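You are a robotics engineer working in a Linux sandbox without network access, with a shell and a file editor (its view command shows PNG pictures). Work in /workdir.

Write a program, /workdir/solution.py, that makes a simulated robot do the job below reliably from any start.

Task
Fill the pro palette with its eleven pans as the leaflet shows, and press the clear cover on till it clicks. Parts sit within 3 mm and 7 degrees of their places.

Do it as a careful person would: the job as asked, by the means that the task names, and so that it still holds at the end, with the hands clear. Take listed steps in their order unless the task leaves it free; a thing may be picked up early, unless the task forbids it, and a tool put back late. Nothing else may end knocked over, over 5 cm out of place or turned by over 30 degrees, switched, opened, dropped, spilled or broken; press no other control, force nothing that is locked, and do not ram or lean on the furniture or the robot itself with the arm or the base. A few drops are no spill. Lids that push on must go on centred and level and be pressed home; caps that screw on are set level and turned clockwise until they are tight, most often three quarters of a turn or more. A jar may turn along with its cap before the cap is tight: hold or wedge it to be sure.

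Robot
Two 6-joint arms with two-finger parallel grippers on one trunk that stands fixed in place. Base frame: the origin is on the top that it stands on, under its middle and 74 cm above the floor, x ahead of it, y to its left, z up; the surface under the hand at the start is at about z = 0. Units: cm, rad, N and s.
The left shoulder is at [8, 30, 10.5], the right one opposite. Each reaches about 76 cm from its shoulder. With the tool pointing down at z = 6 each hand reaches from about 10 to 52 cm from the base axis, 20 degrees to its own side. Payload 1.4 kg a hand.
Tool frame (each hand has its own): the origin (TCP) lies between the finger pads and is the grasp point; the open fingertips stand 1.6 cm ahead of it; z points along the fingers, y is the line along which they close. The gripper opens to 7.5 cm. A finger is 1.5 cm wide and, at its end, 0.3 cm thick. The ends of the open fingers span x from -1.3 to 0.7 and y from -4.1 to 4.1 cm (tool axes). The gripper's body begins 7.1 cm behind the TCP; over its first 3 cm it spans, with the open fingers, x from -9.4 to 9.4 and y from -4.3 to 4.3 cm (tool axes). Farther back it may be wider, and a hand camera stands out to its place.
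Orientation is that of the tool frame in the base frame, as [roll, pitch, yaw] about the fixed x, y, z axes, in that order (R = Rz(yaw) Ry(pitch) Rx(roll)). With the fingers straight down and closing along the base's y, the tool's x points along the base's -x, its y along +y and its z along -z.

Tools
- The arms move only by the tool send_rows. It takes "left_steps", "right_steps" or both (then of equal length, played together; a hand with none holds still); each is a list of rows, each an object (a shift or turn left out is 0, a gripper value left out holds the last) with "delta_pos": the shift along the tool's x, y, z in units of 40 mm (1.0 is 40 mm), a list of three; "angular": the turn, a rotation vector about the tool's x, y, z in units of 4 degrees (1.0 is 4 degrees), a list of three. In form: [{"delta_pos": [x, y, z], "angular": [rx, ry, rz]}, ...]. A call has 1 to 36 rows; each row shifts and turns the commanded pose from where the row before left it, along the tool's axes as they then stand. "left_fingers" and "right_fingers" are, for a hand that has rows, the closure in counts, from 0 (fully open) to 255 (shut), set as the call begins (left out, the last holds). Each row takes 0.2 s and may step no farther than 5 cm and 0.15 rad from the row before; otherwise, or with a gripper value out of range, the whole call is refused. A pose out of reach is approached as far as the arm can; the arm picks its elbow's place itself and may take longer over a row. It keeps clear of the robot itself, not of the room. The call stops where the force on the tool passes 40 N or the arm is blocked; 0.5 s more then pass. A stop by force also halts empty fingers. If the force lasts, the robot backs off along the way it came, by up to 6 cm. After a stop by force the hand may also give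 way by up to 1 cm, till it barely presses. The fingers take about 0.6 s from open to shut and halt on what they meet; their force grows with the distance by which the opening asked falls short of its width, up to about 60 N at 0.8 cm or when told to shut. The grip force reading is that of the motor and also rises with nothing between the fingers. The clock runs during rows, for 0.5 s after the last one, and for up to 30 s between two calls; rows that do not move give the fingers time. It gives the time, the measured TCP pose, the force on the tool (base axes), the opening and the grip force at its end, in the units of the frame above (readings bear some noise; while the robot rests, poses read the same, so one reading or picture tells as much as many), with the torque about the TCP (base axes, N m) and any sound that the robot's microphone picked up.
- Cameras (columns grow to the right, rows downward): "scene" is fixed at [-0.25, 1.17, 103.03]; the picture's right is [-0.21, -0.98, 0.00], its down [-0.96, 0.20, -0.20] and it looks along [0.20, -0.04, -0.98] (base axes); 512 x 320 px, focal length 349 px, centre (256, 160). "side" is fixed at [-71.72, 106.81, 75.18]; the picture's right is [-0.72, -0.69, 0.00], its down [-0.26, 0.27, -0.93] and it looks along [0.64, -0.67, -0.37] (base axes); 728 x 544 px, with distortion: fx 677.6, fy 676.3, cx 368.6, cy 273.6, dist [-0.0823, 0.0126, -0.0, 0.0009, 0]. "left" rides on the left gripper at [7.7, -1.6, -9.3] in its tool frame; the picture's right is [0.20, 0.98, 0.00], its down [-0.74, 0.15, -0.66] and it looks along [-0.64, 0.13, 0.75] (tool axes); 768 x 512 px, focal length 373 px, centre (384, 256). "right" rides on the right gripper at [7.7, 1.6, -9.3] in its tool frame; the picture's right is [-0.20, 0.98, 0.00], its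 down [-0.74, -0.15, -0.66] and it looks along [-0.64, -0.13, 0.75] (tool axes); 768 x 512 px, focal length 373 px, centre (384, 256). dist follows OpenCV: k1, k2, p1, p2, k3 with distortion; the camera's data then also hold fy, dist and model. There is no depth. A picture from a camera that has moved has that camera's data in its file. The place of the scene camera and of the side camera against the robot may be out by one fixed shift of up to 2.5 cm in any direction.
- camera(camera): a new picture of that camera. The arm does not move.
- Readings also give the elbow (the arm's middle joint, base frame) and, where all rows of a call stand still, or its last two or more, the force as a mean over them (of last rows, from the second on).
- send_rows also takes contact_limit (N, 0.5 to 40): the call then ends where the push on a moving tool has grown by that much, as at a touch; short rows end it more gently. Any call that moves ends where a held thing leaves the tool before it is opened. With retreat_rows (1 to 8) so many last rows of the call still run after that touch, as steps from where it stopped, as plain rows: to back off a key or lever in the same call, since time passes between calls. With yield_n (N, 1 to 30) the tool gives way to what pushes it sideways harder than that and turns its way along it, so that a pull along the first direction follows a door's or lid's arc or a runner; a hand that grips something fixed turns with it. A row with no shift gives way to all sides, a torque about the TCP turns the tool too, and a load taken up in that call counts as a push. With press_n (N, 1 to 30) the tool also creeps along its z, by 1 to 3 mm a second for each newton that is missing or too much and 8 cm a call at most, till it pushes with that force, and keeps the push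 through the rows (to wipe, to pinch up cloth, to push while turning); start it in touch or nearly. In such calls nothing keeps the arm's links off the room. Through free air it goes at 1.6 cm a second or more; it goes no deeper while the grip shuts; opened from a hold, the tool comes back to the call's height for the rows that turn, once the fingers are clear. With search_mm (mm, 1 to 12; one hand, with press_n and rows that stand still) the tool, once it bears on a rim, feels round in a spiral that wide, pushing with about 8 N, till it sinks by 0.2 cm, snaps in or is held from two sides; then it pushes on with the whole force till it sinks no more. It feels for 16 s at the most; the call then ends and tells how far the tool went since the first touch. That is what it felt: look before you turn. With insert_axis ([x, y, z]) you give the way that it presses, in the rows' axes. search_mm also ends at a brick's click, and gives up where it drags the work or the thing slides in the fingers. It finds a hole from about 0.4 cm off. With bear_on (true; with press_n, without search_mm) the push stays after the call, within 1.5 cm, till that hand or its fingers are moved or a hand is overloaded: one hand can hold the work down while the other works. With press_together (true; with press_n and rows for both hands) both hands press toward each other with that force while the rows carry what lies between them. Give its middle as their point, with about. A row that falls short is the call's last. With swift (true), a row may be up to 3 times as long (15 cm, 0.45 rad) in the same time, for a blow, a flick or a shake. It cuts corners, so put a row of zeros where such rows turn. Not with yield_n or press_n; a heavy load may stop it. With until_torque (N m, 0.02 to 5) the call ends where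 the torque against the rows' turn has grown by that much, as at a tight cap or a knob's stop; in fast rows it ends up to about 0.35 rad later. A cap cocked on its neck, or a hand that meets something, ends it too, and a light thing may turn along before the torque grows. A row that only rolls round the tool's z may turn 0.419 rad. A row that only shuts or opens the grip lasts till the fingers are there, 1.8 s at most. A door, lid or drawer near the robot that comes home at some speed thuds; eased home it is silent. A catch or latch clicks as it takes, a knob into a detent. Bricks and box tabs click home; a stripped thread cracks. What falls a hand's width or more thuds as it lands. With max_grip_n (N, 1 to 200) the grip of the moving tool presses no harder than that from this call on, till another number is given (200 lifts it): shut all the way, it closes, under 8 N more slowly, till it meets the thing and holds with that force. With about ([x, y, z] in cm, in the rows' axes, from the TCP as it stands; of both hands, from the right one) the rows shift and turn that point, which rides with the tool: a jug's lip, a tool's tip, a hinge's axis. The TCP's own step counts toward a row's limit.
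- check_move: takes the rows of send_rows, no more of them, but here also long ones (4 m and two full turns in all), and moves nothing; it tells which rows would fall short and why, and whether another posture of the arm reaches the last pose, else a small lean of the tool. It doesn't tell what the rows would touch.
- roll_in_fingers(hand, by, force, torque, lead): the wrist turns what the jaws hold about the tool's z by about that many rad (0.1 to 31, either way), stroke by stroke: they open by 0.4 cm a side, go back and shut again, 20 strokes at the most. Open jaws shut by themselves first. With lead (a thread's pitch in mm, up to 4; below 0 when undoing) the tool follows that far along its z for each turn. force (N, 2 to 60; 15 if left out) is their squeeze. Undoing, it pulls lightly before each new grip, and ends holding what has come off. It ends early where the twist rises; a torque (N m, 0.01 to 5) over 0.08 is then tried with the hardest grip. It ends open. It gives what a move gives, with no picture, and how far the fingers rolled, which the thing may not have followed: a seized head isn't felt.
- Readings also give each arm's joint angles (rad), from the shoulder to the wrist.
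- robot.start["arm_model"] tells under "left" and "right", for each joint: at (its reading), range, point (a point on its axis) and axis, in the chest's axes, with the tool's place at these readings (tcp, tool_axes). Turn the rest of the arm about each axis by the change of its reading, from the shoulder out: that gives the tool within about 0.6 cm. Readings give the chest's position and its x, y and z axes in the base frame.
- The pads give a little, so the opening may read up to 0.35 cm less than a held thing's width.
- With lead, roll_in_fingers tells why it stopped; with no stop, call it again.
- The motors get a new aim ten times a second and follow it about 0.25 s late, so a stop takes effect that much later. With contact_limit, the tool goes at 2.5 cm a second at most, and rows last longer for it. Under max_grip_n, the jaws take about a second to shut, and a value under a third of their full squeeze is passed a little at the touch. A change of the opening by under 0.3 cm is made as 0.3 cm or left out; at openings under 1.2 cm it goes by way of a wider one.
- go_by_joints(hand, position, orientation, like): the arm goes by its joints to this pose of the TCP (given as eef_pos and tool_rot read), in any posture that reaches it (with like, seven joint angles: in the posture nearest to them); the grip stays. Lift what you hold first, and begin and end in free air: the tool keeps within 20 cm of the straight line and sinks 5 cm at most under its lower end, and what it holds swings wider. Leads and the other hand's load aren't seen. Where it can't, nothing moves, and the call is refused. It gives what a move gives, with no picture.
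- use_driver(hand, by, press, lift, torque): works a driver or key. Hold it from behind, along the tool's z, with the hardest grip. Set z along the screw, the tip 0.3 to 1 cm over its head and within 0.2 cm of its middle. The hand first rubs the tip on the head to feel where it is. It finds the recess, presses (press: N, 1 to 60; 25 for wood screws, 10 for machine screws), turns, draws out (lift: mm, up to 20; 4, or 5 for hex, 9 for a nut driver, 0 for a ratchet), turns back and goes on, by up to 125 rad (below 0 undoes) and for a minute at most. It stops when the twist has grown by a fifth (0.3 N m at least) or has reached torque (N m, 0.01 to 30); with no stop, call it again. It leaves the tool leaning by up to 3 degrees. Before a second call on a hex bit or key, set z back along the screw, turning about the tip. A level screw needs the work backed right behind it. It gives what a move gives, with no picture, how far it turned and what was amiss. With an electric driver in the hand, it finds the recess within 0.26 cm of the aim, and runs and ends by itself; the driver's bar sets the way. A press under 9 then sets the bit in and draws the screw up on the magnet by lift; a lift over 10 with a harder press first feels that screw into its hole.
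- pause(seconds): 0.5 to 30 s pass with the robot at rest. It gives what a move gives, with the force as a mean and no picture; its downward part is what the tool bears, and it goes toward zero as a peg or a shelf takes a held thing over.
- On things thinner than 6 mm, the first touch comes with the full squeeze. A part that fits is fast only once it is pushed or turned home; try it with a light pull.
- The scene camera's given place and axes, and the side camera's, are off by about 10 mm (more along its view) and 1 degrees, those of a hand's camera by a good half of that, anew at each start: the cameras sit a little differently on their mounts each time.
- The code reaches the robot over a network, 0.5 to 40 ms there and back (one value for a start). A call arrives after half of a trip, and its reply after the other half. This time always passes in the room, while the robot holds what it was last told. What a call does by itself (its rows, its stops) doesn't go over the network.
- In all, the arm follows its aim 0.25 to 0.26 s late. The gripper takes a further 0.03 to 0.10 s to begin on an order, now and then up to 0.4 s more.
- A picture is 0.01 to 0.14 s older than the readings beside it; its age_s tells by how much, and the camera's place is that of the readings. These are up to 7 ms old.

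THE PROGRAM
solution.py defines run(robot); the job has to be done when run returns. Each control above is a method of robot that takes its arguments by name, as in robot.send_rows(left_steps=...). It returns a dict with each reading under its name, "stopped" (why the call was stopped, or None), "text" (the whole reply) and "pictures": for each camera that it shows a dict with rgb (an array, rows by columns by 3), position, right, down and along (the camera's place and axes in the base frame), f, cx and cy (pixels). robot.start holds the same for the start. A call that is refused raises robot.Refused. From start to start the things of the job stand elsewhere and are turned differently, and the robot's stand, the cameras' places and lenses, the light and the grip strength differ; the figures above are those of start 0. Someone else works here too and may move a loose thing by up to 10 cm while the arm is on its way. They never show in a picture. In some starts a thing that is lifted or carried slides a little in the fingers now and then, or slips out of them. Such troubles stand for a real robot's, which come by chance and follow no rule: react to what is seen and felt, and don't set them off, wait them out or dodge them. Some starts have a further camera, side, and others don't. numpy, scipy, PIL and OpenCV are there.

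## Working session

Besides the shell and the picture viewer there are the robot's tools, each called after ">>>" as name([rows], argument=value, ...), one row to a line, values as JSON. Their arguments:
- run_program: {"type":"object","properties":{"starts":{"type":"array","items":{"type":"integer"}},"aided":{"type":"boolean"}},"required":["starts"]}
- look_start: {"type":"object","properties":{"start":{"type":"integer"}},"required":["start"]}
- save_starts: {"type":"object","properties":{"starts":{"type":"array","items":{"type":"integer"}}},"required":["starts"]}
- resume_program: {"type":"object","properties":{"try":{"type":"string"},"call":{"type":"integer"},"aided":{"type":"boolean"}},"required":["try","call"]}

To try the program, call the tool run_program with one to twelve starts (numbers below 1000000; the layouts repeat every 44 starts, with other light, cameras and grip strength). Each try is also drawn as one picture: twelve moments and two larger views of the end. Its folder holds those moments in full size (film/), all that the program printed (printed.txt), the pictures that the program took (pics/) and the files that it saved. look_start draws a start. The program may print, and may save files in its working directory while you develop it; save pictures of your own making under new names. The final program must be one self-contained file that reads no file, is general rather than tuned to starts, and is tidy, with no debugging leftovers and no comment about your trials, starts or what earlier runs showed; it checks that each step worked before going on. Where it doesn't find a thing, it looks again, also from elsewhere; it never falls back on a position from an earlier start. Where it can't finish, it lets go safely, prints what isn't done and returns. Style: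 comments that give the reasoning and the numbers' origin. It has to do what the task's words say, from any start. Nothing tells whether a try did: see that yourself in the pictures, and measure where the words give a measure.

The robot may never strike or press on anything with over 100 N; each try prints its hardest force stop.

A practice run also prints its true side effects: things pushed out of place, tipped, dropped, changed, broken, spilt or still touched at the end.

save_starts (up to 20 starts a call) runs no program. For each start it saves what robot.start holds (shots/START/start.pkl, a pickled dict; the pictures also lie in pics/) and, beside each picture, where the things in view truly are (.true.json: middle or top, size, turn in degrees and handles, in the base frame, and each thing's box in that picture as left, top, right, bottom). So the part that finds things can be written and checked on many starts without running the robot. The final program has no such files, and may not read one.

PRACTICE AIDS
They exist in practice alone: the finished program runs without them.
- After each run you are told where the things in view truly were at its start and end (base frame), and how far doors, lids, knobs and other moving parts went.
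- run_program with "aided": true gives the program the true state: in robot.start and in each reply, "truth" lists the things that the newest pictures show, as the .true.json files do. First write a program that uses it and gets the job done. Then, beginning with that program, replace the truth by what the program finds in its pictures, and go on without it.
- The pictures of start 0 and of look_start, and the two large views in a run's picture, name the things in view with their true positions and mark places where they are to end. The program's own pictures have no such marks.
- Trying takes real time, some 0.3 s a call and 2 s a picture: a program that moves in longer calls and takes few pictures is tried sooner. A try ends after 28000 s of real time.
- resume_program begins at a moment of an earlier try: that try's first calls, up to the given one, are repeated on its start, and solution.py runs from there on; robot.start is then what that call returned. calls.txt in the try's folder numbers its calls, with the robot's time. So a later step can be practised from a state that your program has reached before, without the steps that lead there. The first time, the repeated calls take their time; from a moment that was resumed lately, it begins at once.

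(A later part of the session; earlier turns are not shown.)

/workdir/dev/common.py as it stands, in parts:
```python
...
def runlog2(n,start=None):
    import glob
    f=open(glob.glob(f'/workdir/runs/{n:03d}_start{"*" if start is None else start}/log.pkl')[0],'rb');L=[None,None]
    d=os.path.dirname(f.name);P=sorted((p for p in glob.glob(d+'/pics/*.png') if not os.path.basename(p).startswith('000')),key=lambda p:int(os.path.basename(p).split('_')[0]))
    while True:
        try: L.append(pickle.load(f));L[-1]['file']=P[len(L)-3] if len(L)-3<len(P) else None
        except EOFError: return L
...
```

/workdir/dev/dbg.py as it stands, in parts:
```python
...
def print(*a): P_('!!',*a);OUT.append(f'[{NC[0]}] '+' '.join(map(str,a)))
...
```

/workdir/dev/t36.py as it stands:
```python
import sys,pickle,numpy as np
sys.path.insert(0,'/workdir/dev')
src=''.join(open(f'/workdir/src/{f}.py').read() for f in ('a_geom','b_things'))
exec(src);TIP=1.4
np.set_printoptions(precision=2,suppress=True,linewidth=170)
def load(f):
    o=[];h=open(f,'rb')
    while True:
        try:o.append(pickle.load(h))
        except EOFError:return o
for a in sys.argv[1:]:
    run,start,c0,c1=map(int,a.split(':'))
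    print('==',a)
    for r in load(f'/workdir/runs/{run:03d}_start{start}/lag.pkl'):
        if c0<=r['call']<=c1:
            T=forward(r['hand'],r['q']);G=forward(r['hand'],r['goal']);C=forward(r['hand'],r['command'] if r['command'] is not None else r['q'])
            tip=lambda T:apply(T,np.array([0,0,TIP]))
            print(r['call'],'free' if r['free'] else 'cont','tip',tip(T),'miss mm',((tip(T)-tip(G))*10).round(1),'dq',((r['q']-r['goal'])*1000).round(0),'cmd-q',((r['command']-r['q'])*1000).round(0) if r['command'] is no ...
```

>>> run_program(starts=[132,133,134,135,136,137,138,139,140,141,142,143], aided=true)

```text
start 132: the program ran to its end; ended at 576 s after 301 calls; force stops 0; side effects: none; picture: runs/027_start132/film.png
truly, at the start (base frame, cm): face powder pan middle [42.9, -3.7, 1.5], turned 77.0 degrees; contour pan middle [30.9, -3.7, 1.5], turned 144.0 degrees; highlighter pan middle [38.2, -20.9, 1.5], turned -17.0 degrees; red lip pan middle [15.5, 11.1, 0.7], turned -119.0 degrees; pink lip pan middle [44.6, -31.3, 1.5], turned -70.0 degrees; orange lip pan middle [23.5, -0.8, 1.5], turned -67.0 degrees; teal shadow pan middle [36.6, 16.5, 0.7], turned 113.0 degrees; purple shadow pan middle [55.7, 4.2, 0.7], turned -41.0 degrees; green shadow pan middle [21.3, 5.7, 1.5], turned 70.0 degrees; blue shadow pan middle [27.4, 13.9, 0.7], turned 90.0 degrees; yellow shadow pan middle [39.7, -14.9, 1.5], turned 11.0 degrees; palette cover middle [27.7, -45.2, 2.5], turned -136.0 degrees; beige work board middle [31.6, -20.5, 0.7], turned -90.0 degrees; pro palette middle [26.6, -20.5, 1.8], turned -90.0 degrees; palette leaflet middle [59.2, -23.4, 13.3], turned -93.0 degrees
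truly, at the end (base frame, cm): face powder pan middle [29.6, -14.2, 2.9], turned 77.0 degrees; contour pan middle [30.7, -20.7, 2.9], turned 90.0 degrees; highlighter pan middle [30.7, -26.9, 2.9], turned -90.0 degrees; red lip pan middle [26.6, -19.5, 2.9], turned 90.0 degrees; pink lip pan middle [26.6, -23.8, 2.9], turned 0.0 degrees; orange lip pan middle [26.6, -28.1, 2.9], turned -90.0 degrees; teal shadow pan middle [22.4, -12.9, 2.9], turned 68.0 degrees; purple shadow pan middle [22.4, -16.7, 2.9], turned -115.0 degrees; green shadow pan middle [22.5, -20.5, 2.9], turned 40.0 degrees; blue shadow pan middle [22.4, -24.4, 2.9], turned -164.0 degrees; yellow shadow pan middle [22.4, -28.1, 2.9], turned -19.0 degrees; palette cover middle [26.6, -20.5, 3.9], turned -90.0 degrees; pro palette middle [26.6, -20.5, 1.8], turned -90.0 degrees; beige work board middle [31.6, -20.5, 0.7], turned -90.0 degrees; palette leaflet middle [59.2, -23.4, 13.3], turned -93.0 degrees
[169] Setback: the fingers didn't get down beside the purple shadow pan
[301] The palette is filled and its cover has clicked on.
[301] cpu 39 pictures 70

start 133: the program ran to its end; ended at 602 s after 325 calls; force stops 0; side effects: none; picture: runs/027_start133/film.png
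truly, at the start (base frame, cm): face powder pan middle [34.7, 4.7, 1.5], turned 36.0 degrees; contour pan middle [40.0, -5.1, 1.5], turned -166.0 degrees; highlighter pan middle [38.1, -10.4, 1.5], turned 13.0 degrees; red lip pan middle [23.2, 9.9, 1.5], turned -94.0 degrees; pink lip pan middle [42.1, -17.4, 1.5], turned -14.0 degrees; orange lip pan middle [44.7, 5.5, 1.5], turned -19.0 degrees; teal shadow pan middle [34.4, 17.3, 1.5], turned -64.0 degrees; purple shadow pan middle [40.3, 12.0, 1.5], turned -174.0 degrees; green shadow pan middle [20.8, 21.7, 0.7], turned 8.0 degrees; blue shadow pan middle [31.7, 25.7, 0.7], turned 140.0 degrees; yellow shadow pan middle [39.7, 21.4, 0.7], turned 75.0 degrees; palette cover middle [30.9, -38.6, 2.5], turned 55.0 degrees; beige work board middle [31.6, -10.5, 0.7], turned -90.0 degrees; pro palette middle [26.6, -10.5, 1.8], turned -90.0 degrees; palette leaflet middle [58.7, -9.6, 13.3], turned -90.0 degrees; press bed middle [39.6, 19.3, -28.9], turned -90.0 degrees
truly, at the end (base frame, cm): face powder pan middle [29.6, -4.1, 2.9], turned 22.0 degrees; contour pan middle [30.7, -10.7, 2.9], turned -90.0 degrees; highlighter pan middle [30.7, -16.9, 2.9], turned 90.0 degrees; red lip pan middle [26.6, -9.5, 2.9], turned -90.0 degrees; pink lip pan middle [26.6, -13.8, 2.9], turned -90.0 degrees; orange lip pan middle [26.6, -18.1, 2.9], turned 180.0 degrees; teal shadow pan middle [22.4, -2.9, 2.9], turned -93.0 degrees; purple shadow pan middle [22.4, -6.6, 2.9], turned 157.0 degrees; green shadow pan middle [22.4, -10.5, 2.9], turned -82.0 degrees; blue shadow pan middle [22.4, -14.3, 2.9], turned 82.0 degrees; yellow shadow pan middle [22.4, -18.1, 2.9], turned -29.0 degrees; palette cover middle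 [26.6, -10.5, 3.9], turned 90.0 degrees; pro palette middle [26.6, -10.5, 1.8], turned -90.0 degrees; beige work board middle [31.6, -10.5, 0.7], turned -90.0 degrees; palette leaflet middle [58.7, -9.6, 13.3], turned -90.0 degrees
[325] The palette is filled and its cover has clicked on.
[325] cpu 39 pictures 72

start 134: the program ran to its end; ended at 569 s after 290 calls; force stops 0; side effects: none; picture: runs/027_start134/film.png
truly, at the start (base frame, cm): face powder pan middle [46.5, 10.6, 1.3], turned 11.0 degrees; contour pan middle [31.5, 23.2, 0.7], turned 50.0 degrees; highlighter pan middle [40.8, -20.2, 1.5], turned 104.0 degrees; red lip pan middle [33.3, 7.0, 1.5], turned -49.0 degrees; pink lip pan middle [43.0, -27.5, 1.5], turned -140.0 degrees; orange lip pan middle [39.4, 14.2, 1.1], turned 34.0 degrees; teal shadow pan middle [26.3, -0.3, 1.5], turned -22.0 degrees; purple shadow pan middle [20.9, 16.8, 0.7], turned -84.0 degrees; green shadow pan middle [43.4, 1.2, 1.5], turned -21.0 degrees; blue shadow pan middle [11.5, 12.9, 0.7], turned -150.0 degrees; yellow shadow pan middle [9.1, 1.6, 0.7], turned -19.0 degrees; palette cover middle [31.2, -44.0, 2.5], turned 89.0 degrees; beige work board middle [31.6, -15.5, 0.7], turned -90.0 degrees; pro palette middle [26.6, -15.5, 1.8], turned -90.0 degrees; palette leaflet middle [58.3, -16.3, 13.3], turned -93.0 degrees; guide ring middle [34.6, 27.8, -32.2], turned -90.0 degrees
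truly, at the end (base frame, cm): face powder pan middle [29.6, -9.2, 2.9], turned -96.0 degrees; contour pan middle [30.7, -15.7, 2.9], turned -90.0 degrees; highlighter pan middle [30.7, -21.9, 2.9], turned 90.0 degrees; red lip pan middle [26.6, -14.5, 2.9], turned -90.0 degrees; pink lip pan middle [26.6, -18.8, 2.9], turned -90.0 degrees; orange lip pan middle [26.6, -23.1, 2.9], turned -90.0 degrees; teal shadow pan middle [22.4, -7.9, 2.9], turned -38.0 degrees; purple shadow pan middle [22.4, -11.7, 2.9], turned -39.0 degrees; green shadow pan middle [22.4, -15.5, 2.9], turned -141.0 degrees; blue shadow pan middle [22.4, -19.3, 2.9], turned -136.0 degrees; yellow shadow pan middle [22.4, -23.0, 2.9], turned -66.0 degrees; palette cover middle [26.6, -15.5, 3.9], turned 90.0 degrees; pro palette middle [26.6, -15.5, 1.8], turned -90.0 degrees; beige work board middle [31.6, -15.5, 0.7], turned -90.0 degrees; palette leaflet middle [58.3, -16.3, 13.3], turned -93.0 degrees
[290] The palette is filled and its cover has clicked on.
[290] cpu 40 pictures 70

start 135: the program ran to its end; ended at 608 s after 317 calls; force stops 0; side effects: none; picture: runs/027_start135/film.png
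truly, at the start (base frame, cm): face powder pan middle [2.2, -11.5, 0.7], turned 154.0 degrees; contour pan middle [41.3, -31.9, 1.5], turned -3.0 degrees; highlighter pan middle [41.4, -21.7, 1.5], turned -90.0 degrees; red lip pan middle [35.9, 14.5, 0.7], turned -137.0 degrees; pink lip pan middle [39.1, -5.0, 1.5], turned 171.0 degrees; orange lip pan middle [36.5, -26.7, 1.5], turned -54.0 degrees; teal shadow pan middle [23.4, -4.8, 1.5], turned 28.0 degrees; purple shadow pan middle [20.3, 8.3, 1.2], turned -23.0 degrees; green shadow pan middle [43.3, 15.6, 0.7], turned 164.0 degrees; blue shadow pan middle [32.8, -7.1, 1.5], turned -57.0 degrees; yellow shadow pan middle [35.9, 3.1, 1.5], turned 83.0 degrees; palette cover middle [34.6, -43.5, 2.5], turned -5.0 degrees; beige work board middle [31.6, -20.5, 0.7], turned -90.0 degrees; pro palette middle [26.6, -20.5, 1.8], turned -90.0 degrees; palette leaflet middle [59.5, -23.8, 13.3], turned -87.0 degrees
truly, at the end (base frame, cm): face powder pan middle [29.6, -14.2, 2.9], turned -175.0 degrees; contour pan middle [30.7, -20.7, 2.9], turned 90.0 degrees; highlighter pan middle [30.7, -26.9, 2.9], turned -90.0 degrees; red lip pan middle [26.6, -19.6, 2.9], turned 90.0 degrees; pink lip pan middle [26.6, -23.8, 2.9], turned 90.0 degrees; orange lip pan middle [26.6, -28.1, 2.9], turned -90.0 degrees; teal shadow pan middle [22.3, -12.9, 2.9], turned 14.0 degrees; purple shadow pan middle [22.4, -16.7, 2.9], turned -101.0 degrees; green shadow pan middle [22.5, -20.5, 2.9], turned 45.0 degrees; blue shadow pan middle [22.3, -24.3, 2.9], turned -56.0 degrees; yellow shadow pan middle [22.4, -28.1, 2.9], turned -21.0 degrees; palette cover middle [26.6, -20.5, 3.9], turned 90.0 degrees; pro palette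 middle [26.6, -20.5, 1.8], turned -90.0 degrees; beige work board middle [31.6, -20.5, 0.7], turned -90.0 degrees; palette leaflet middle [59.5, -23.8, 13.3], turned -87.0 degrees
[317] The palette is filled and its cover has clicked on.
[317] cpu 41 pictures 74

start 136: the program ran to its end; ended at 3293 s after 1106 calls; force stops 0; side effects: none; picture: runs/027_start136/film.png
truly, at the start (base frame, cm): face powder pan middle [28.2, 2.6, 1.5], turned 149.0 degrees; contour pan middle [41.4, -8.0, 1.5], turned -90.0 degrees; highlighter pan middle [41.4, -16.7, 1.5], turned -90.0 degrees; red lip pan middle [38.9, 18.6, 0.7], turned 3.0 degrees; pink lip pan middle [42.3, -22.7, 1.5], turned -80.0 degrees; orange lip pan middle [36.1, 8.0, 1.5], turned -139.0 degrees; teal shadow pan middle [49.8, 7.8, 0.7], turned -166.0 degrees; purple shadow pan middle [7.2, 6.5, 0.7], turned -84.0 degrees; green shadow pan middle [2.2, -7.6, 0.7], turned 94.0 degrees; blue shadow pan middle [18.1, 8.7, 1.5], turned -62.0 degrees; yellow shadow pan middle [16.0, 18.7, 0.7], turned -68.0 degrees; palette cover middle [35.0, -43.0, 2.5], turned -106.0 degrees; beige work board middle [31.6, -15.5, 0.7], turned -90.0 degrees; palette leaflet middle [59.1, -18.9, 13.3], turned -96.0 degrees; pro palette middle [26.6, -15.5, 1.8], turned -90.0 degrees
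truly, at the end (base frame, cm): face powder pan middle [29.6, -9.2, 2.9], turned 117.0 degrees; contour pan middle [30.7, -15.7, 2.9], turned -90.0 degrees; highlighter pan middle [30.7, -21.9, 2.9], turned -90.0 degrees; red lip pan middle [26.6, -14.5, 2.9], turned 180.0 degrees; pink lip pan middle [26.6, -18.8, 2.9], turned -90.0 degrees; orange lip pan middle [26.6, -23.1, 2.9], turned -89.0 degrees; teal shadow pan middle [22.4, -7.9, 2.9], turned 117.0 degrees; purple shadow pan middle [22.4, -11.7, 2.9], turned -130.0 degrees; green shadow pan middle [2.1, -7.6, 1.4], turned 155.0 degrees; blue shadow pan middle [22.4, -19.3, 2.9], turned -109.0 degrees; yellow shadow pan middle [22.4, -23.1, 2.9], turned 171.0 degrees; palette cover middle [35.0, -43.0, 2.5], turned -106.0 degrees; pro palette middle [26.6, -15.5, 1.8], turned -90.0 degrees; beige work board middle [31.6, -15.5, 0.7], turned -90.0 degrees; palette leaflet middle [59.1, -18.9, 13.3], turned -96.0 degrees
[165] Setback: the fingers missed the green shadow pan
[204] Setback: the green shadow pan wasn't found
[240] Setback: the green shadow pan wasn't found
[276] Setback: the green shadow pan wasn't found
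[1106] Not in place: green shadow pan, cover
[1106] cpu 191 pictures 395

start 137: the program ran to its end; ended at 680 s after 331 calls; force stops 0; side effects: none; picture: runs/027_start137/film.png
truly, at the start (base frame, cm): face powder pan middle [40.7, -0.5, 1.5], turned 155.0 degrees; contour pan middle [55.7, 12.6, 0.7], turned -67.0 degrees; highlighter pan middle [37.6, -8.7, 1.5], turned -13.0 degrees; red lip pan middle [33.7, 2.6, 1.5], turned 145.0 degrees; pink lip pan middle [44.4, -10.7, 1.5], turned 112.0 degrees; orange lip pan middle [26.3, 13.9, 1.5], turned 123.0 degrees; teal shadow pan middle [34.8, 27.9, 0.7], turned -26.0 degrees; purple shadow pan middle [3.1, 16.4, 0.7], turned 42.0 degrees; green shadow pan middle [9.4, 6.7, 0.7], turned 120.0 degrees; blue shadow pan middle [19.3, 24.7, 0.7], turned -77.0 degrees; yellow shadow pan middle [29.4, 25.4, 0.7], turned 155.0 degrees; palette cover middle [29.9, -33.4, 2.5], turned 94.0 degrees; beige work board middle [31.6, -10.5, 0.7], turned -90.0 degrees; palette leaflet middle [59.3, -13.4, 13.3], turned -92.0 degrees; pro palette middle [26.6, -10.5, 1.8], turned -90.0 degrees; guide ring middle [34.6, 32.8, -32.2], turned -90.0 degrees
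truly, at the end (base frame, cm): face powder pan middle [29.6, -4.2, 2.9], turned 156.0 degrees; contour pan middle [30.7, -10.7, 2.9], turned -90.0 degrees; highlighter pan middle [30.7, -16.8, 2.9], turned 90.0 degrees; red lip pan middle [26.6, -9.5, 2.9], turned 90.0 degrees; pink lip pan middle [26.6, -13.8, 2.9], turned 0.0 degrees; orange lip pan middle [26.5, -18.1, 2.9], turned 0.0 degrees; teal shadow pan middle [22.4, -2.9, 2.9], turned -84.0 degrees; purple shadow pan middle [22.3, -6.7, 2.9], turned -123.0 degrees; green shadow pan middle [22.4, -10.5, 2.9], turned 75.0 degrees; blue shadow pan middle [22.3, -14.3, 2.9], turned 103.0 degrees; yellow shadow pan middle [22.4, -18.1, 2.9], turned 50.0 degrees; palette cover middle [26.6, -10.5, 3.9], turned 90.0 degrees; pro palette middle [26.6, -10.5, 1.8], turned -90.0 degrees; beige work board middle [31.6, -10.5, 0.7], turned -90.0 degrees; palette leaflet middle [59.3, -13.4, 13.3], turned -92.0 degrees
[331] The palette is filled and its cover has clicked on.
[331] cpu 38 pictures 75

start 138: the program ran to its end; ended at 588 s after 315 calls; force stops 0; side effects: none; picture: runs/027_start138/film.png
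truly, at the start (base frame, cm): face powder pan middle [36.9, -0.5, 1.5], turned 81.0 degrees; contour pan middle [22.8, 17.6, 0.7], turned -62.0 degrees; highlighter pan middle [33.4, -16.4, 1.5], turned 28.0 degrees; red lip pan middle [45.9, 12.3, 0.7], turned 103.0 degrees; pink lip pan middle [36.6, -9.2, 1.5], turned 170.0 degrees; orange lip pan middle [16.5, 16.9, 0.7], turned 48.0 degrees; teal shadow pan middle [23.4, -1.4, 1.5], turned -141.0 degrees; purple shadow pan middle [0.5, 12.1, 0.7], turned 108.0 degrees; green shadow pan middle [33.6, 21.3, 0.7], turned 113.0 degrees; blue shadow pan middle [30.1, 1.5, 1.5], turned -152.0 degrees; yellow shadow pan middle [6.4, 8.9, 0.7], turned 50.0 degrees; palette cover middle [28.0, -44.1, 2.5], turned -98.0 degrees; palette leaflet middle [53.2, -15.8, 13.3], turned -92.0 degrees; beige work board middle [26.6, -15.5, 0.7], turned -90.0 degrees; pro palette middle [21.6, -15.5, 1.8], turned -90.0 degrees; pressing tile middle [34.1, 35.8, -32.6], turned -90.0 degrees
truly, at the end (base frame, cm): face powder pan middle [24.5, -9.2, 2.9], turned 80.0 degrees; contour pan middle [25.7, -15.8, 2.9], turned 90.0 degrees; highlighter pan middle [25.7, -21.9, 2.9], turned 90.0 degrees; red lip pan middle [21.6, -14.5, 2.9], turned 90.0 degrees; pink lip pan middle [21.6, -18.8, 2.9], turned 90.0 degrees; orange lip pan middle [21.6, -23.2, 2.9], turned 0.0 degrees; teal shadow pan middle [17.4, -8.0, 2.9], turned -143.0 degrees; purple shadow pan middle [17.4, -11.8, 2.9], turned 46.0 degrees; green shadow pan middle [17.4, -15.6, 2.9], turned -53.0 degrees; blue shadow pan middle [17.4, -19.4, 2.9], turned -139.0 degrees; yellow shadow pan middle [17.4, -23.1, 2.9], turned -71.0 degrees; palette cover middle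 [21.6, -15.5, 3.9], turned -90.0 degrees; beige work board middle [26.6, -15.5, 0.7], turned -90.0 degrees; pro palette middle [21.6, -15.5, 1.8], turned -90.0 degrees; palette leaflet middle [53.2, -15.8, 13.3], turned -92.0 degrees
[315] The palette is filled and its cover has clicked on.
[315] cpu 39 pictures 72

start 139: the program ran to its end; ended at 585 s after 312 calls; force stops 0; side effects: none; picture: runs/027_start139/film.png
truly, at the start (base frame, cm): face powder pan middle [29.7, 16.1, 0.7], turned -98.0 degrees; contour pan middle [23.7, 5.5, 1.5], turned -75.0 degrees; highlighter pan middle [37.6, -20.1, 1.5], turned 4.0 degrees; red lip pan middle [9.9, 4.0, 0.7], turned 52.0 degrees; pink lip pan middle [44.9, -3.9, 1.5], turned -123.0 degrees; orange lip pan middle [17.4, 16.1, 0.7], turned -13.0 degrees; teal shadow pan middle [23.6, -1.1, 1.5], turned -32.0 degrees; purple shadow pan middle [50.5, 7.8, 0.7], turned 102.0 degrees; green shadow pan middle [38.3, 11.6, 0.7], turned -75.0 degrees; blue shadow pan middle [13.5, -2.0, 0.7], turned -101.0 degrees; yellow shadow pan middle [37.0, -11.5, 1.5], turned 58.0 degrees; palette cover middle [24.3, -45.2, 2.5], turned 50.0 degrees; beige work board middle [31.6, -20.5, 0.7], turned -90.0 degrees; pro palette middle [26.6, -20.5, 1.8], turned -90.0 degrees; palette leaflet middle [59.7, -21.1, 13.3], turned -87.0 degrees
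truly, at the end (base frame, cm): face powder pan middle [29.6, -14.3, 2.9], turned -141.0 degrees; contour pan middle [30.7, -20.7, 2.9], turned -90.0 degrees; highlighter pan middle [30.7, -26.9, 2.9], turned 90.0 degrees; red lip pan middle [26.6, -19.5, 2.9], turned 0.0 degrees; pink lip pan middle [26.6, -23.8, 2.9], turned 90.0 degrees; orange lip pan middle [26.6, -28.1, 2.9], turned 0.0 degrees; teal shadow pan middle [22.4, -12.9, 2.9], turned -47.0 degrees; purple shadow pan middle [22.3, -16.7, 2.9], turned -2.0 degrees; green shadow pan middle [22.4, -20.5, 2.9], turned 165.0 degrees; blue shadow pan middle [22.3, -24.3, 2.9], turned -130.0 degrees; yellow shadow pan middle [22.3, -28.1, 2.9], turned 28.0 degrees; palette cover middle [26.6, -20.5, 3.9], turned 90.0 degrees; pro palette middle [26.6, -20.5, 1.8], turned -90.0 degrees; beige work board middle [31.6, -20.5, 0.7], turned -90.0 degrees; palette leaflet middle [59.7, -21.1, 13.3], turned -87.0 degrees
[312] The palette is filled and its cover has clicked on.
[312] cpu 36 pictures 68

start 140: the program ran to its end; ended at 631 s after 323 calls; force stops 0; side effects: none; picture: runs/027_start140/film.png
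truly, at the start (base frame, cm): face powder pan middle [42.4, -2.5, 1.5], turned 150.0 degrees; contour pan middle [41.8, 7.4, 1.5], turned 116.0 degrees; highlighter pan middle [38.9, -24.6, 1.5], turned 2.0 degrees; red lip pan middle [32.9, -7.4, 1.5], turned 168.0 degrees; pink lip pan middle [44.8, -9.8, 1.5], turned -170.0 degrees; orange lip pan middle [29.0, 8.4, 1.2], turned 178.0 degrees; teal shadow pan middle [12.5, 3.5, 0.7], turned -82.0 degrees; purple shadow pan middle [8.2, 11.7, 0.7], turned -152.0 degrees; green shadow pan middle [38.9, 13.3, 0.7], turned 83.0 degrees; blue shadow pan middle [21.7, 14.6, 0.7], turned 163.0 degrees; yellow shadow pan middle [20.1, 2.0, 1.5], turned 159.0 degrees; palette cover middle [29.9, -48.0, 2.5], turned -150.0 degrees; beige work board middle [31.6, -20.5, 0.7], turned -90.0 degrees; pro palette middle [26.6, -20.5, 1.8], turned -90.0 degrees; palette leaflet middle [59.4, -17.5, 13.3], turned -94.0 degrees
truly, at the end (base frame, cm): face powder pan middle [29.6, -14.2, 2.9], turned 122.0 degrees; contour pan middle [30.7, -20.6, 2.9], turned 90.0 degrees; highlighter pan middle [30.7, -26.9, 2.9], turned -90.0 degrees; red lip pan middle [26.6, -19.5, 2.9], turned 90.0 degrees; pink lip pan middle [26.6, -23.8, 2.9], turned -180.0 degrees; orange lip pan middle [26.6, -28.1, 2.9], turned 0.0 degrees; teal shadow pan middle [22.4, -13.0, 2.9], turned -111.0 degrees; purple shadow pan middle [22.4, -16.7, 2.9], turned -150.0 degrees; green shadow pan middle [22.4, -20.5, 2.9], turned -36.0 degrees; blue shadow pan middle [22.4, -24.3, 2.9], turned -91.0 degrees; yellow shadow pan middle [22.4, -28.2, 2.9], turned 101.0 degrees; palette cover middle [26.6, -20.5, 3.9], turned -90.0 degrees; pro palette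 middle [26.6, -20.5, 1.8], turned -90.0 degrees; beige work board middle [31.6, -20.5, 0.7], turned -90.0 degrees; palette leaflet middle [59.4, -17.5, 13.3], turned -94.0 degrees
[292] Setback: the cover slipped out
[323] The palette is filled and its cover has clicked on.
[323] cpu 39 pictures 74

start 141: the program ran to its end; ended at 647 s after 329 calls; force stops 0; side effects: none; picture: runs/027_start141/film.png
truly, at the start (base frame, cm): face powder pan middle [35.4, 11.7, 1.5], turned 149.0 degrees; contour pan middle [14.7, 11.1, 1.5], turned 51.0 degrees; highlighter pan middle [36.2, -5.3, 1.5], turned -81.0 degrees; red lip pan middle [29.1, 29.2, 0.7], turned 167.0 degrees; pink lip pan middle [32.0, -15.6, 1.5], turned 162.0 degrees; orange lip pan middle [27.2, 10.6, 1.5], turned 92.0 degrees; teal shadow pan middle [26.2, 16.3, 1.5], turned 44.0 degrees; purple shadow pan middle [15.3, 23.0, 1.3], turned -151.0 degrees; green shadow pan middle [4.0, 13.4, 0.7], turned 64.0 degrees; blue shadow pan middle [18.9, 17.6, 1.5], turned -164.0 degrees; yellow shadow pan middle [18.4, 30.8, 0.7], turned -90.0 degrees; palette cover middle [29.7, -25.9, 2.5], turned -180.0 degrees; palette leaflet middle [54.5, -8.0, 13.3], turned -94.0 degrees; beige work board middle [26.6, -5.5, 0.7], turned -90.0 degrees; pro palette middle [21.6, -5.5, 1.8], turned -90.0 degrees
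truly, at the end (base frame, cm): face powder pan middle [24.6, 0.8, 2.9], turned 119.0 degrees; contour pan middle [25.7, -5.7, 2.9], turned 90.0 degrees; highlighter pan middle [25.7, -12.0, 2.9], turned -90.0 degrees; red lip pan middle [21.6, -4.5, 2.9], turned 90.0 degrees; pink lip pan middle [21.6, -8.8, 2.9], turned -180.0 degrees; orange lip pan middle [21.6, -13.1, 2.9], turned 90.0 degrees; teal shadow pan middle [17.4, 2.1, 2.9], turned 14.0 degrees; purple shadow pan middle [17.4, -1.8, 2.9], turned 168.0 degrees; green shadow pan middle [17.4, -5.5, 2.9], turned 64.0 degrees; blue shadow pan middle [17.4, -9.4, 2.9], turned 165.0 degrees; yellow shadow pan middle [17.4, -13.2, 2.9], turned 164.0 degrees; palette cover middle [21.6, -5.5, 3.9], turned 90.0 degrees; beige work board middle [26.6, -5.5, 0.7], turned -90.0 degrees; pro palette middle [21.6, -5.5, 1.8], turned -90.0 degrees; palette leaflet middle [54.5, -8.0, 13.3], turned -94.0 degrees
[179] Setback: no way to grip the purple shadow pan was found
[329] The palette is filled and its cover has clicked on.
[329] cpu 52 pictures 80

start 142: the program ran to its end; ended at 543 s after 278 calls; force stops 0; side effects: none; picture: runs/027_start142/film.png
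truly, at the start (base frame, cm): face powder pan middle [41.9, 10.8, 1.5], turned -41.0 degrees; contour pan middle [39.4, -1.3, 1.5], turned -172.0 degrees; highlighter pan middle [36.2, -9.7, 1.5], turned -97.0 degrees; red lip pan middle [28.7, 15.2, 1.5], turned 25.0 degrees; pink lip pan middle [43.0, -16.7, 1.5], turned -77.0 degrees; orange lip pan middle [22.1, 6.9, 1.5], turned 103.0 degrees; teal shadow pan middle [31.3, 6.9, 1.5], turned 134.0 degrees; purple shadow pan middle [9.0, 15.8, 0.7], turned 9.0 degrees; green shadow pan middle [22.7, 14.8, 1.5], turned -162.0 degrees; blue shadow pan middle [21.7, 22.4, 0.7], turned 27.0 degrees; yellow shadow pan middle [32.5, 21.9, 0.7], turned 59.0 degrees; palette cover middle [25.8, -31.6, 2.5], turned -166.0 degrees; beige work board middle [31.6, -10.5, 0.7], turned -90.0 degrees; pro palette middle [26.6, -10.5, 1.8], turned -90.0 degrees; palette leaflet middle [59.4, -11.8, 13.3], turned -89.0 degrees
truly, at the end (base frame, cm): face powder pan middle [29.7, -4.2, 2.9], turned -70.0 degrees; contour pan middle [30.6, -10.6, 2.9], turned -90.0 degrees; highlighter pan middle [30.7, -16.8, 2.9], turned -90.0 degrees; red lip pan middle [26.6, -9.4, 2.9], turned 90.0 degrees; pink lip pan middle [26.6, -13.8, 2.9], turned -90.0 degrees; orange lip pan middle [26.6, -18.1, 2.9], turned 0.0 degrees; teal shadow pan middle [22.4, -2.9, 2.9], turned 118.0 degrees; purple shadow pan middle [22.4, -6.7, 2.9], turned 8.0 degrees; green shadow pan middle [22.4, -10.5, 2.9], turned -132.0 degrees; blue shadow pan middle [22.4, -14.3, 2.9], turned -138.0 degrees; yellow shadow pan middle [22.3, -18.1, 2.9], turned -46.0 degrees; palette cover middle [26.6, -10.5, 3.9], turned -90.0 degrees; pro palette middle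 [26.6, -10.5, 1.8], turned -90.0 degrees; beige work board middle [31.6, -10.5, 0.7], turned -90.0 degrees; palette leaflet middle [59.4, -11.8, 13.3], turned -89.0 degrees
[278] The palette is filled and its cover has clicked on.
[278] cpu 35 pictures 65

start 143: the program ran to its end; ended at 561 s after 290 calls; force stops 0; side effects: none; picture: runs/027_start143/film.png
truly, at the start (base frame, cm): face powder pan middle [28.0, -5.2, 1.5], turned 57.0 degrees; contour pan middle [46.6, 13.2, 0.7], turned -145.0 degrees; highlighter pan middle [38.8, -22.1, 1.5], turned 57.0 degrees; red lip pan middle [37.6, 7.2, 1.5], turned 101.0 degrees; pink lip pan middle [41.4, -29.3, 1.5], turned -90.0 degrees; orange lip pan middle [28.4, 2.6, 1.5], turned -40.0 degrees; teal shadow pan middle [14.5, 1.6, 0.7], turned 101.0 degrees; purple shadow pan middle [12.3, 10.6, 0.7], turned -65.0 degrees; green shadow pan middle [39.6, 13.2, 0.7], turned -124.0 degrees; blue shadow pan middle [41.7, -12.0, 1.5], turned -119.0 degrees; yellow shadow pan middle [20.4, 11.9, 0.7], turned -10.0 degrees; palette cover middle [28.7, -44.0, 2.5], turned -62.0 degrees; beige work board middle [31.6, -20.5, 0.7], turned -90.0 degrees; palette leaflet middle [57.5, -23.9, 13.3], turned -90.0 degrees; pro palette middle [26.6, -20.5, 1.8], turned -90.0 degrees
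truly, at the end (base frame, cm): face powder pan middle [29.6, -14.2, 2.9], turned 43.0 degrees; contour pan middle [30.7, -20.7, 2.9], turned 90.0 degrees; highlighter pan middle [30.7, -27.0, 2.9], turned 90.0 degrees; red lip pan middle [26.6, -19.5, 2.9], turned 90.0 degrees; pink lip pan middle [26.6, -23.9, 2.9], turned -90.0 degrees; orange lip pan middle [26.6, -28.2, 2.9], turned -90.0 degrees; teal shadow pan middle [22.4, -12.9, 2.9], turned 72.0 degrees; purple shadow pan middle [22.4, -16.7, 2.9], turned -110.0 degrees; green shadow pan middle [22.4, -20.5, 2.9], turned 131.0 degrees; blue shadow pan middle [22.4, -24.3, 2.9], turned -118.0 degrees; yellow shadow pan middle [22.4, -28.1, 2.9], turned -9.0 degrees; palette cover middle [26.6, -20.5, 3.9], turned -90.0 degrees; pro palette middle [26.6, -20.5, 1.8], turned -90.0 degrees; beige work board middle [31.6, -20.5, 0.7], turned -90.0 degrees; palette leaflet middle [57.5, -23.9, 13.3], turned -90.0 degrees
[290] The palette is filled and its cover has clicked on.
[290] cpu 40 pictures 70
```

```bash
cd /workdir/runs && awk '/grip green/{p=1} p{print; n++} n>14{exit}' 027_start136/dbg.txt | cut -c1-200; grep -E "palette \[|high .*;" 027_start136/dbg.txt | head -2; cd ../dev; python t36.py 27:136:150:168; cat v3.py
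```

```text
[157] grip green shadow pan at [ 2.5 -7.4  1.6] tilt 0 left pitch -8 gap 3.6 cost 0.7 relay cpu 31
[160] look 41 l [ 2.5 -7.5  6.8]  - 
[165] !! Setback: the fingers missed the green shadow pan
[167] grip green shadow pan at [ 2.6 -7.1  1.8] tilt 0 right pitch 43 gap 3.6 cost 5.1 relay cpu 39
[170] look 42 r [ 5.  -9.4  6.8]  - 
[172] look 43 r [ 16.  -12.7  14.9] pal 0.97/184 s2.3 corr 0.06 0.2 
[174] look 44 r [ 11.3 -10.7  12.9]  - 
[176] look 45 r [ 11.2 -10.6  13. ] pal 0.95/363 s2.1 corr 0.02 0.1 
[178] look 46 r [12.7 -4.8 13.1]  - 
[180] look 47 r [ 25.3 -24.8  13. ] pal 0.87/367 s3.2 corr 0.06 0.2 
[182] look 48 r [12.8 -4.9 15.1]  - 
[184] look 49 r [ 23.3 -40.   12.9]  - 
[187] look 50 r [ 11.3 -10.7  13.2]  - 
[190] look 51 r [ 31.3 -23.6  13. ] pal 1.00/253 s3.1 corr 0.11 0.2 
[193] look 52 l [39.  30.  12.9]  - 
[20] palette [ 26.94 -15.81  -0.02] [26.6, -15.5, 1.8] leaflet [ 48.7 -18.   -0.1] [59.1, -18.9, 13.3] -96.0 cpu 17
[20] high 0.8; cont 1.2; face 0.6; oran 1.0; pink 0.8; red  0.9; gree 0.3; purp 0.9; teal 1.3; yell 1.2; blue 0.5; cove 4.4
== 27:136:150:168
150 free tip [ 26.74 -14.51   3.89] miss mm [ 0.4 -0.8 -0.1] dq [-2. -0.  1. -0.  1. -0.] cmd-q [ -2. -17.   9.  -5. -10.  -6.]
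151 free tip [ 26.78 -14.47   3.88] miss mm [ 0.7 -0.4 -0.2] dq [-1.  0.  0. -2.  2.  1.] cmd-q [ -3. -17.   9.  -3. -12.  -7.]
152 free tip [ 26.77 -14.47   3.88] miss mm [ 0.6 -0.4 -0.2] dq [-2. -0.  1. -2.  1.  0.] cmd-q [ -3. -17.   9.  -3. -12.  -8.]
153 free tip [ 26.75 -14.44   3.91] miss mm [0.5 0.  0.1] dq [-4.  1. -1. -0. -5. -3.] cmd-q [ -0. -18.  11.  -5.  -7.  -5.]
154 cont tip [ 26.61 -14.45   3.05] miss mm [-0.2  0.3  1.6] dq [-2.  2. -8. 10. -6. -4.] cmd-q [ 11.  14.  20. -19.  17.  16.]
156 free tip [ 26.51 -14.56   5.6 ] miss mm [-0.4  0.8 -0.3] dq [ 5. -1.  1. -1.  4. 11.] cmd-q [ 10. -16. -19.  13.  11.   8.]
158 free tip [ 28.95 -29.85  11.78] miss mm [-0.7 -2.1 -0.6] dq [-6.  4. -0.  3.  5. -0.] cmd-q [ -1. -20. -19.  11.   6. -10.]
159 free tip [ 3.44 -6.82  5.24] miss mm [-1.8 -1.5 -0.3] dq [ 3.  5. -6. -1. -5. -0.] cmd-q [  1.  15. -13.  13.  -5.  12.]
161 free tip [ 3.83 -6.48  2.39] miss mm [ 1.2 -0.7 -0.1] dq [-4.  0. -0. -2. -1.  5.] cmd-q [-2. 18.  9. -9. 11. 11.]
162 cont tip [ 3.67 -6.47  1.35] miss mm [-0.4 -0.6  1.5] dq [ 2. -5.  1. -2.  0. -4.] cmd-q [  1.  24.   8.  -8.  10. -10.]
163 free tip [ 3.69 -6.24  2.32] miss mm [-0.2  1.7 -0.8] dq [ 1.  4. -1.  6.  2. -4.] cmd-q [  1. -24. -16.   7.   9.  -9.]
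164 cont tip [ 3.51 -6.67  1.27] miss mm [-2.  -2.6  1.8] dq [  0.  -4.  -1.  -6. -11.   3.] cmd-q [ 2. 22. 11. -5.  3. 10.]
167 free tip [ 3.45 -6.5   5.27] miss mm [-0.1 -0.   0. ] dq [-0.  4. -6.  6. -1.  3.] cmd-q [  2. -27. -12.   6.   4.   7.]
168 free tip [28.26 31.21 11.86] miss mm [0.4 1.9 1.6] dq [-3. -6. -1. -1.  7. -4.] cmd-q [ -4. -18.  11.  11.   4. -10.]
from common import *
import sys
n,*s=sys.argv[1].split(':');L=runlog2(int(n),s[0] if s else None);idx=[int(i) for i in sys.argv[2].split(',')]
x0,y0,x1,y1=[int(v) for v in sys.argv[3].split(',')] if len(sys.argv)>3 else (0,0,768,512)
n=int(sys.argv[4]) if len(sys.argv)>4 else 2
mont([rgb_of(L[i])[y0:y1,x0:x1] for i in idx],n,'/workdir/dev/a.png',1400/n/(x1-x0),lab=idx)
```

```bash
cd /workdir/runs && awk '/grip purple/{p=1} p{print; n++} n>22{exit}' 027_start141/dbg.txt | cut -c1-170;  awk '/grip purple/{p=1} p{print; n++} n>8{exit}' 027_start132/dbg.txt | cut -c1-170; cd ../dev;  python t36.py 27:132:160:169
```

```text
[167] grip purple shadow pan at [15.5 23.7  1.5] tilt 33 left pitch -43 gap 4.4 cost 4.6 relay cpu 29
[169] look 44 l [18.  24.3  7.5]  - 
[169] grip purple shadow pan at [15.8 23.5  1.8] tilt 12 left pitch 0 gap 4.4 cost 0.0 direct cpu 29
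[171] look 45 l [16.8 24.2  7. ]  - 
[171] grip purple shadow pan at [15.6 23.6  1.8] tilt 31 left pitch -29 gap 4.4 cost 2.1 relay cpu 32
[173] look 46 l [16.2 24.5  7. ]  - 
[173] grip purple shadow pan at [15.7 23.4  1.9] tilt 27 left pitch -43 gap 4.4 cost 4.6 relay cpu 36
[175] look 47 l [18.5 24.1  7.2] pal 0.94/138 s2.8 corr 0.10 0.3 
[175] grip purple shadow pan at [15.8 23.4  1.9] tilt 12 left pitch 0 gap 4.4 cost 0.0 direct cpu 37
[177] look 48 l [16.9 23.4  7. ]  - 
[177] grip purple shadow pan at [15.7 23.5  1.9] tilt 20 left pitch 0 gap 4.4 cost 0.0 direct cpu 38
[179] look 49 l [16.8 25.2  7.1]  - 
[179] !! Setback: no way to grip the purple shadow pan was found
[179] grip purple shadow pan at [15.6 23.6  1.9] tilt 31 left pitch -29 gap 4.4 cost 2.1 relay cpu 41
[181] look 50 l [15.8 24.4  7. ]  - 
[187] look 51 l [34.5 -4.3  8. ]  - held d 0.05 3.0 depth 0.30 aside 17.35 up 3.56 tilt 3.4 turn 0.0
[191] grip purple shadow pan at [35.3 -4.2  2.2] tilt 0 right pitch 0 gap 4.4 cost 0.0 direct cpu 42
[194] look 52 r [34.8 -3.8  6.7]  - 
[200] look 53 r [17.7 -1.8  7.5] pal 0.95/287 s2.4 corr 0.12 0.2 held d 0.09 0.6 depth 0.52 aside 0.13 up 2.98 tilt 0.7 turn 0.0
[202] look 54 r [17.9 -1.7  5.6] pal 0.98/264 s2.4 corr 0.05 0.1 held d 0.03 0.3 depth 0.54 aside 0.16 up 1.11 tilt 0.4 turn 0.0
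[210]       trim 7 miss mm [0.2 0.4] height 0.19
[211]       entered purple shadow pan aside 0.04 up -0.04 stretch 1.000
[214] look 55 r [17.8 -1.8  6.8] pal 0.85/312 s2.5 corr 0.08 0.1 
[157] grip purple shadow pan at [56.2  4.9  1.5] tilt 0 left pitch 29 gap 4.4 cost 2.1 relay cpu 29
[160] look 41 l [54.9  6.7  7.2]  - 
[169] !! Setback: the fingers didn't get down beside the purple shadow pan
[171] grip purple shadow pan at [55.9  5.1  0.8] tilt 0 left pitch 29 gap 4.4 cost 2.1 relay cpu 30
[173] look 42 l [53.2  5.   6.5]  - 
[179] look 43 l [22.1 -3.   7.9] pal 0.96/284 s2.1 corr 0.16 0.2 held d 0.08 0.7 depth 0.35 aside 12.73 up 3.51 tilt 0.9 turn 0.0
[183] grip purple shadow pan at [22.6 -3.5  2.2] tilt 0 right pitch 0 gap 4.4 cost 0.0 direct cpu 32
[186] look 44 r [22.5 -3.4  6.8]  - 
[192] look 45 r [ 23.4 -16.3   7.6] pal 0.95/363 s1.8 corr 0.04 0.1 held d 0.03 0.2 depth 0.59 aside 0.24 up 3.23 tilt 0.8 turn 0.0
== 27:132:160:169
161 free tip [55.07  4.99  2.17] miss mm [-4.8  2.3 -3.5] dq [ 1. -9. 26. -1.  5.  5.] cmd-q [  4.  27. -12.  -7.   4.   8.]
162 free tip [55.89  4.45  3.04] miss mm [ 3.4 -3.1  5.2] dq [  3.   0. -16.  -3.  -1.  -4.] cmd-q [  3.  21.  -6.  -6. -10. -12.]
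163 free tip [55.49  4.6   2.48] miss mm [-0.6 -1.6 -0.4] dq [ 3. -1.  4. -5.  1.  5.] cmd-q [  2.  23.   5.  12. -12.   6.]
164 cont tip [55.61  4.24  1.61] miss mm [-1.7 -1.3  2.8] dq [  3. -10.   8.  -0.  -2.   0.] cmd-q [  2.  31.  -0.  -8. -11.   6.]
165 free tip [55.59  4.99  2.05] miss mm [ 0.4  2.3 -4.7] dq [-4. 11. -4.  4. -2. -5.] cmd-q [ -5. -29. -11.   6.  -9. -10.]
166 free tip [55.42  4.68  2.07] miss mm [-1.3 -0.7 -4.5] dq [ 1.  9. -1.  2. -3. -1.] cmd-q [  4. -32.  10. -10.  -8.  10.]
167 free tip [55.39  4.77  2.22] miss mm [-1.6  0.1 -3. ] dq [ 2. -2. 14. -7.  2.  1.] cmd-q [  4. -24.  -5.  -1.   6.   8.]
168 free tip [55.33  4.72  2.11] miss mm [-2.2 -0.3 -4.1] dq [ 2. -0. 15. -7. -2. -0.] cmd-q [  4.  22. -29.  16. -10.   9.]
169 cont tip [56.27  4.1   2.35] miss mm [ 4.8 -2.7 11.8] dq [  0. -15.  -9.  -8.  -1.   2.] cmd-q [  5.  37. -10.  -1.   8.   7.]
```

```bash
cd /workdir/dev && python v3.py 27:136 41,42,44,46 && python - <<'EOF'
from common import *
L=runlog2(27,136)
for i in (40,41,42,44): print(i,L[i]['call'],{k:v for k,v in L[i]['truth']['green shadow pan'].items() if k in('centre','tilt','yaw','size')})
EOF
sed -n 160,168p /workdir/runs/027_start136/calls.txt | cut -c1-250; ls /workdir/runs/027_start136
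```

```text
40 157 {'centre': [2.2, -7.6, 0.7], 'size': [2.8, 2.8, 1.4], 'yaw': 94.0, 'tilt': 0}
41 160 {'centre': [2.2, -7.6, 0.7], 'size': [2.8, 2.8, 1.4], 'yaw': 94.0, 'tilt': 0}
42 170 {'centre': [2.1, -7.6, 1.4], 'size': [2.8, 2.8, 1.4], 'yaw': 155.0, 'tilt': 92}
44 174 {'centre': [2.1, -7.6, 1.4], 'size': [2.8, 2.8, 1.4], 'yaw': 155.0, 'tilt': 92}
160 323.5 s camera
161 325.4 s send_rows
162 327.3 s send_rows
163 328.7 s send_rows
164 330.6 s send_rows
165 333.1 s send_rows
166 334.4 s send_rows
167 337.0 s send_rows
168 350.3 s send_rows
calls.txt
dbg.txt
film
film.png
lag.pkl
log.pkl
pics
printed.txt
solution.py
```

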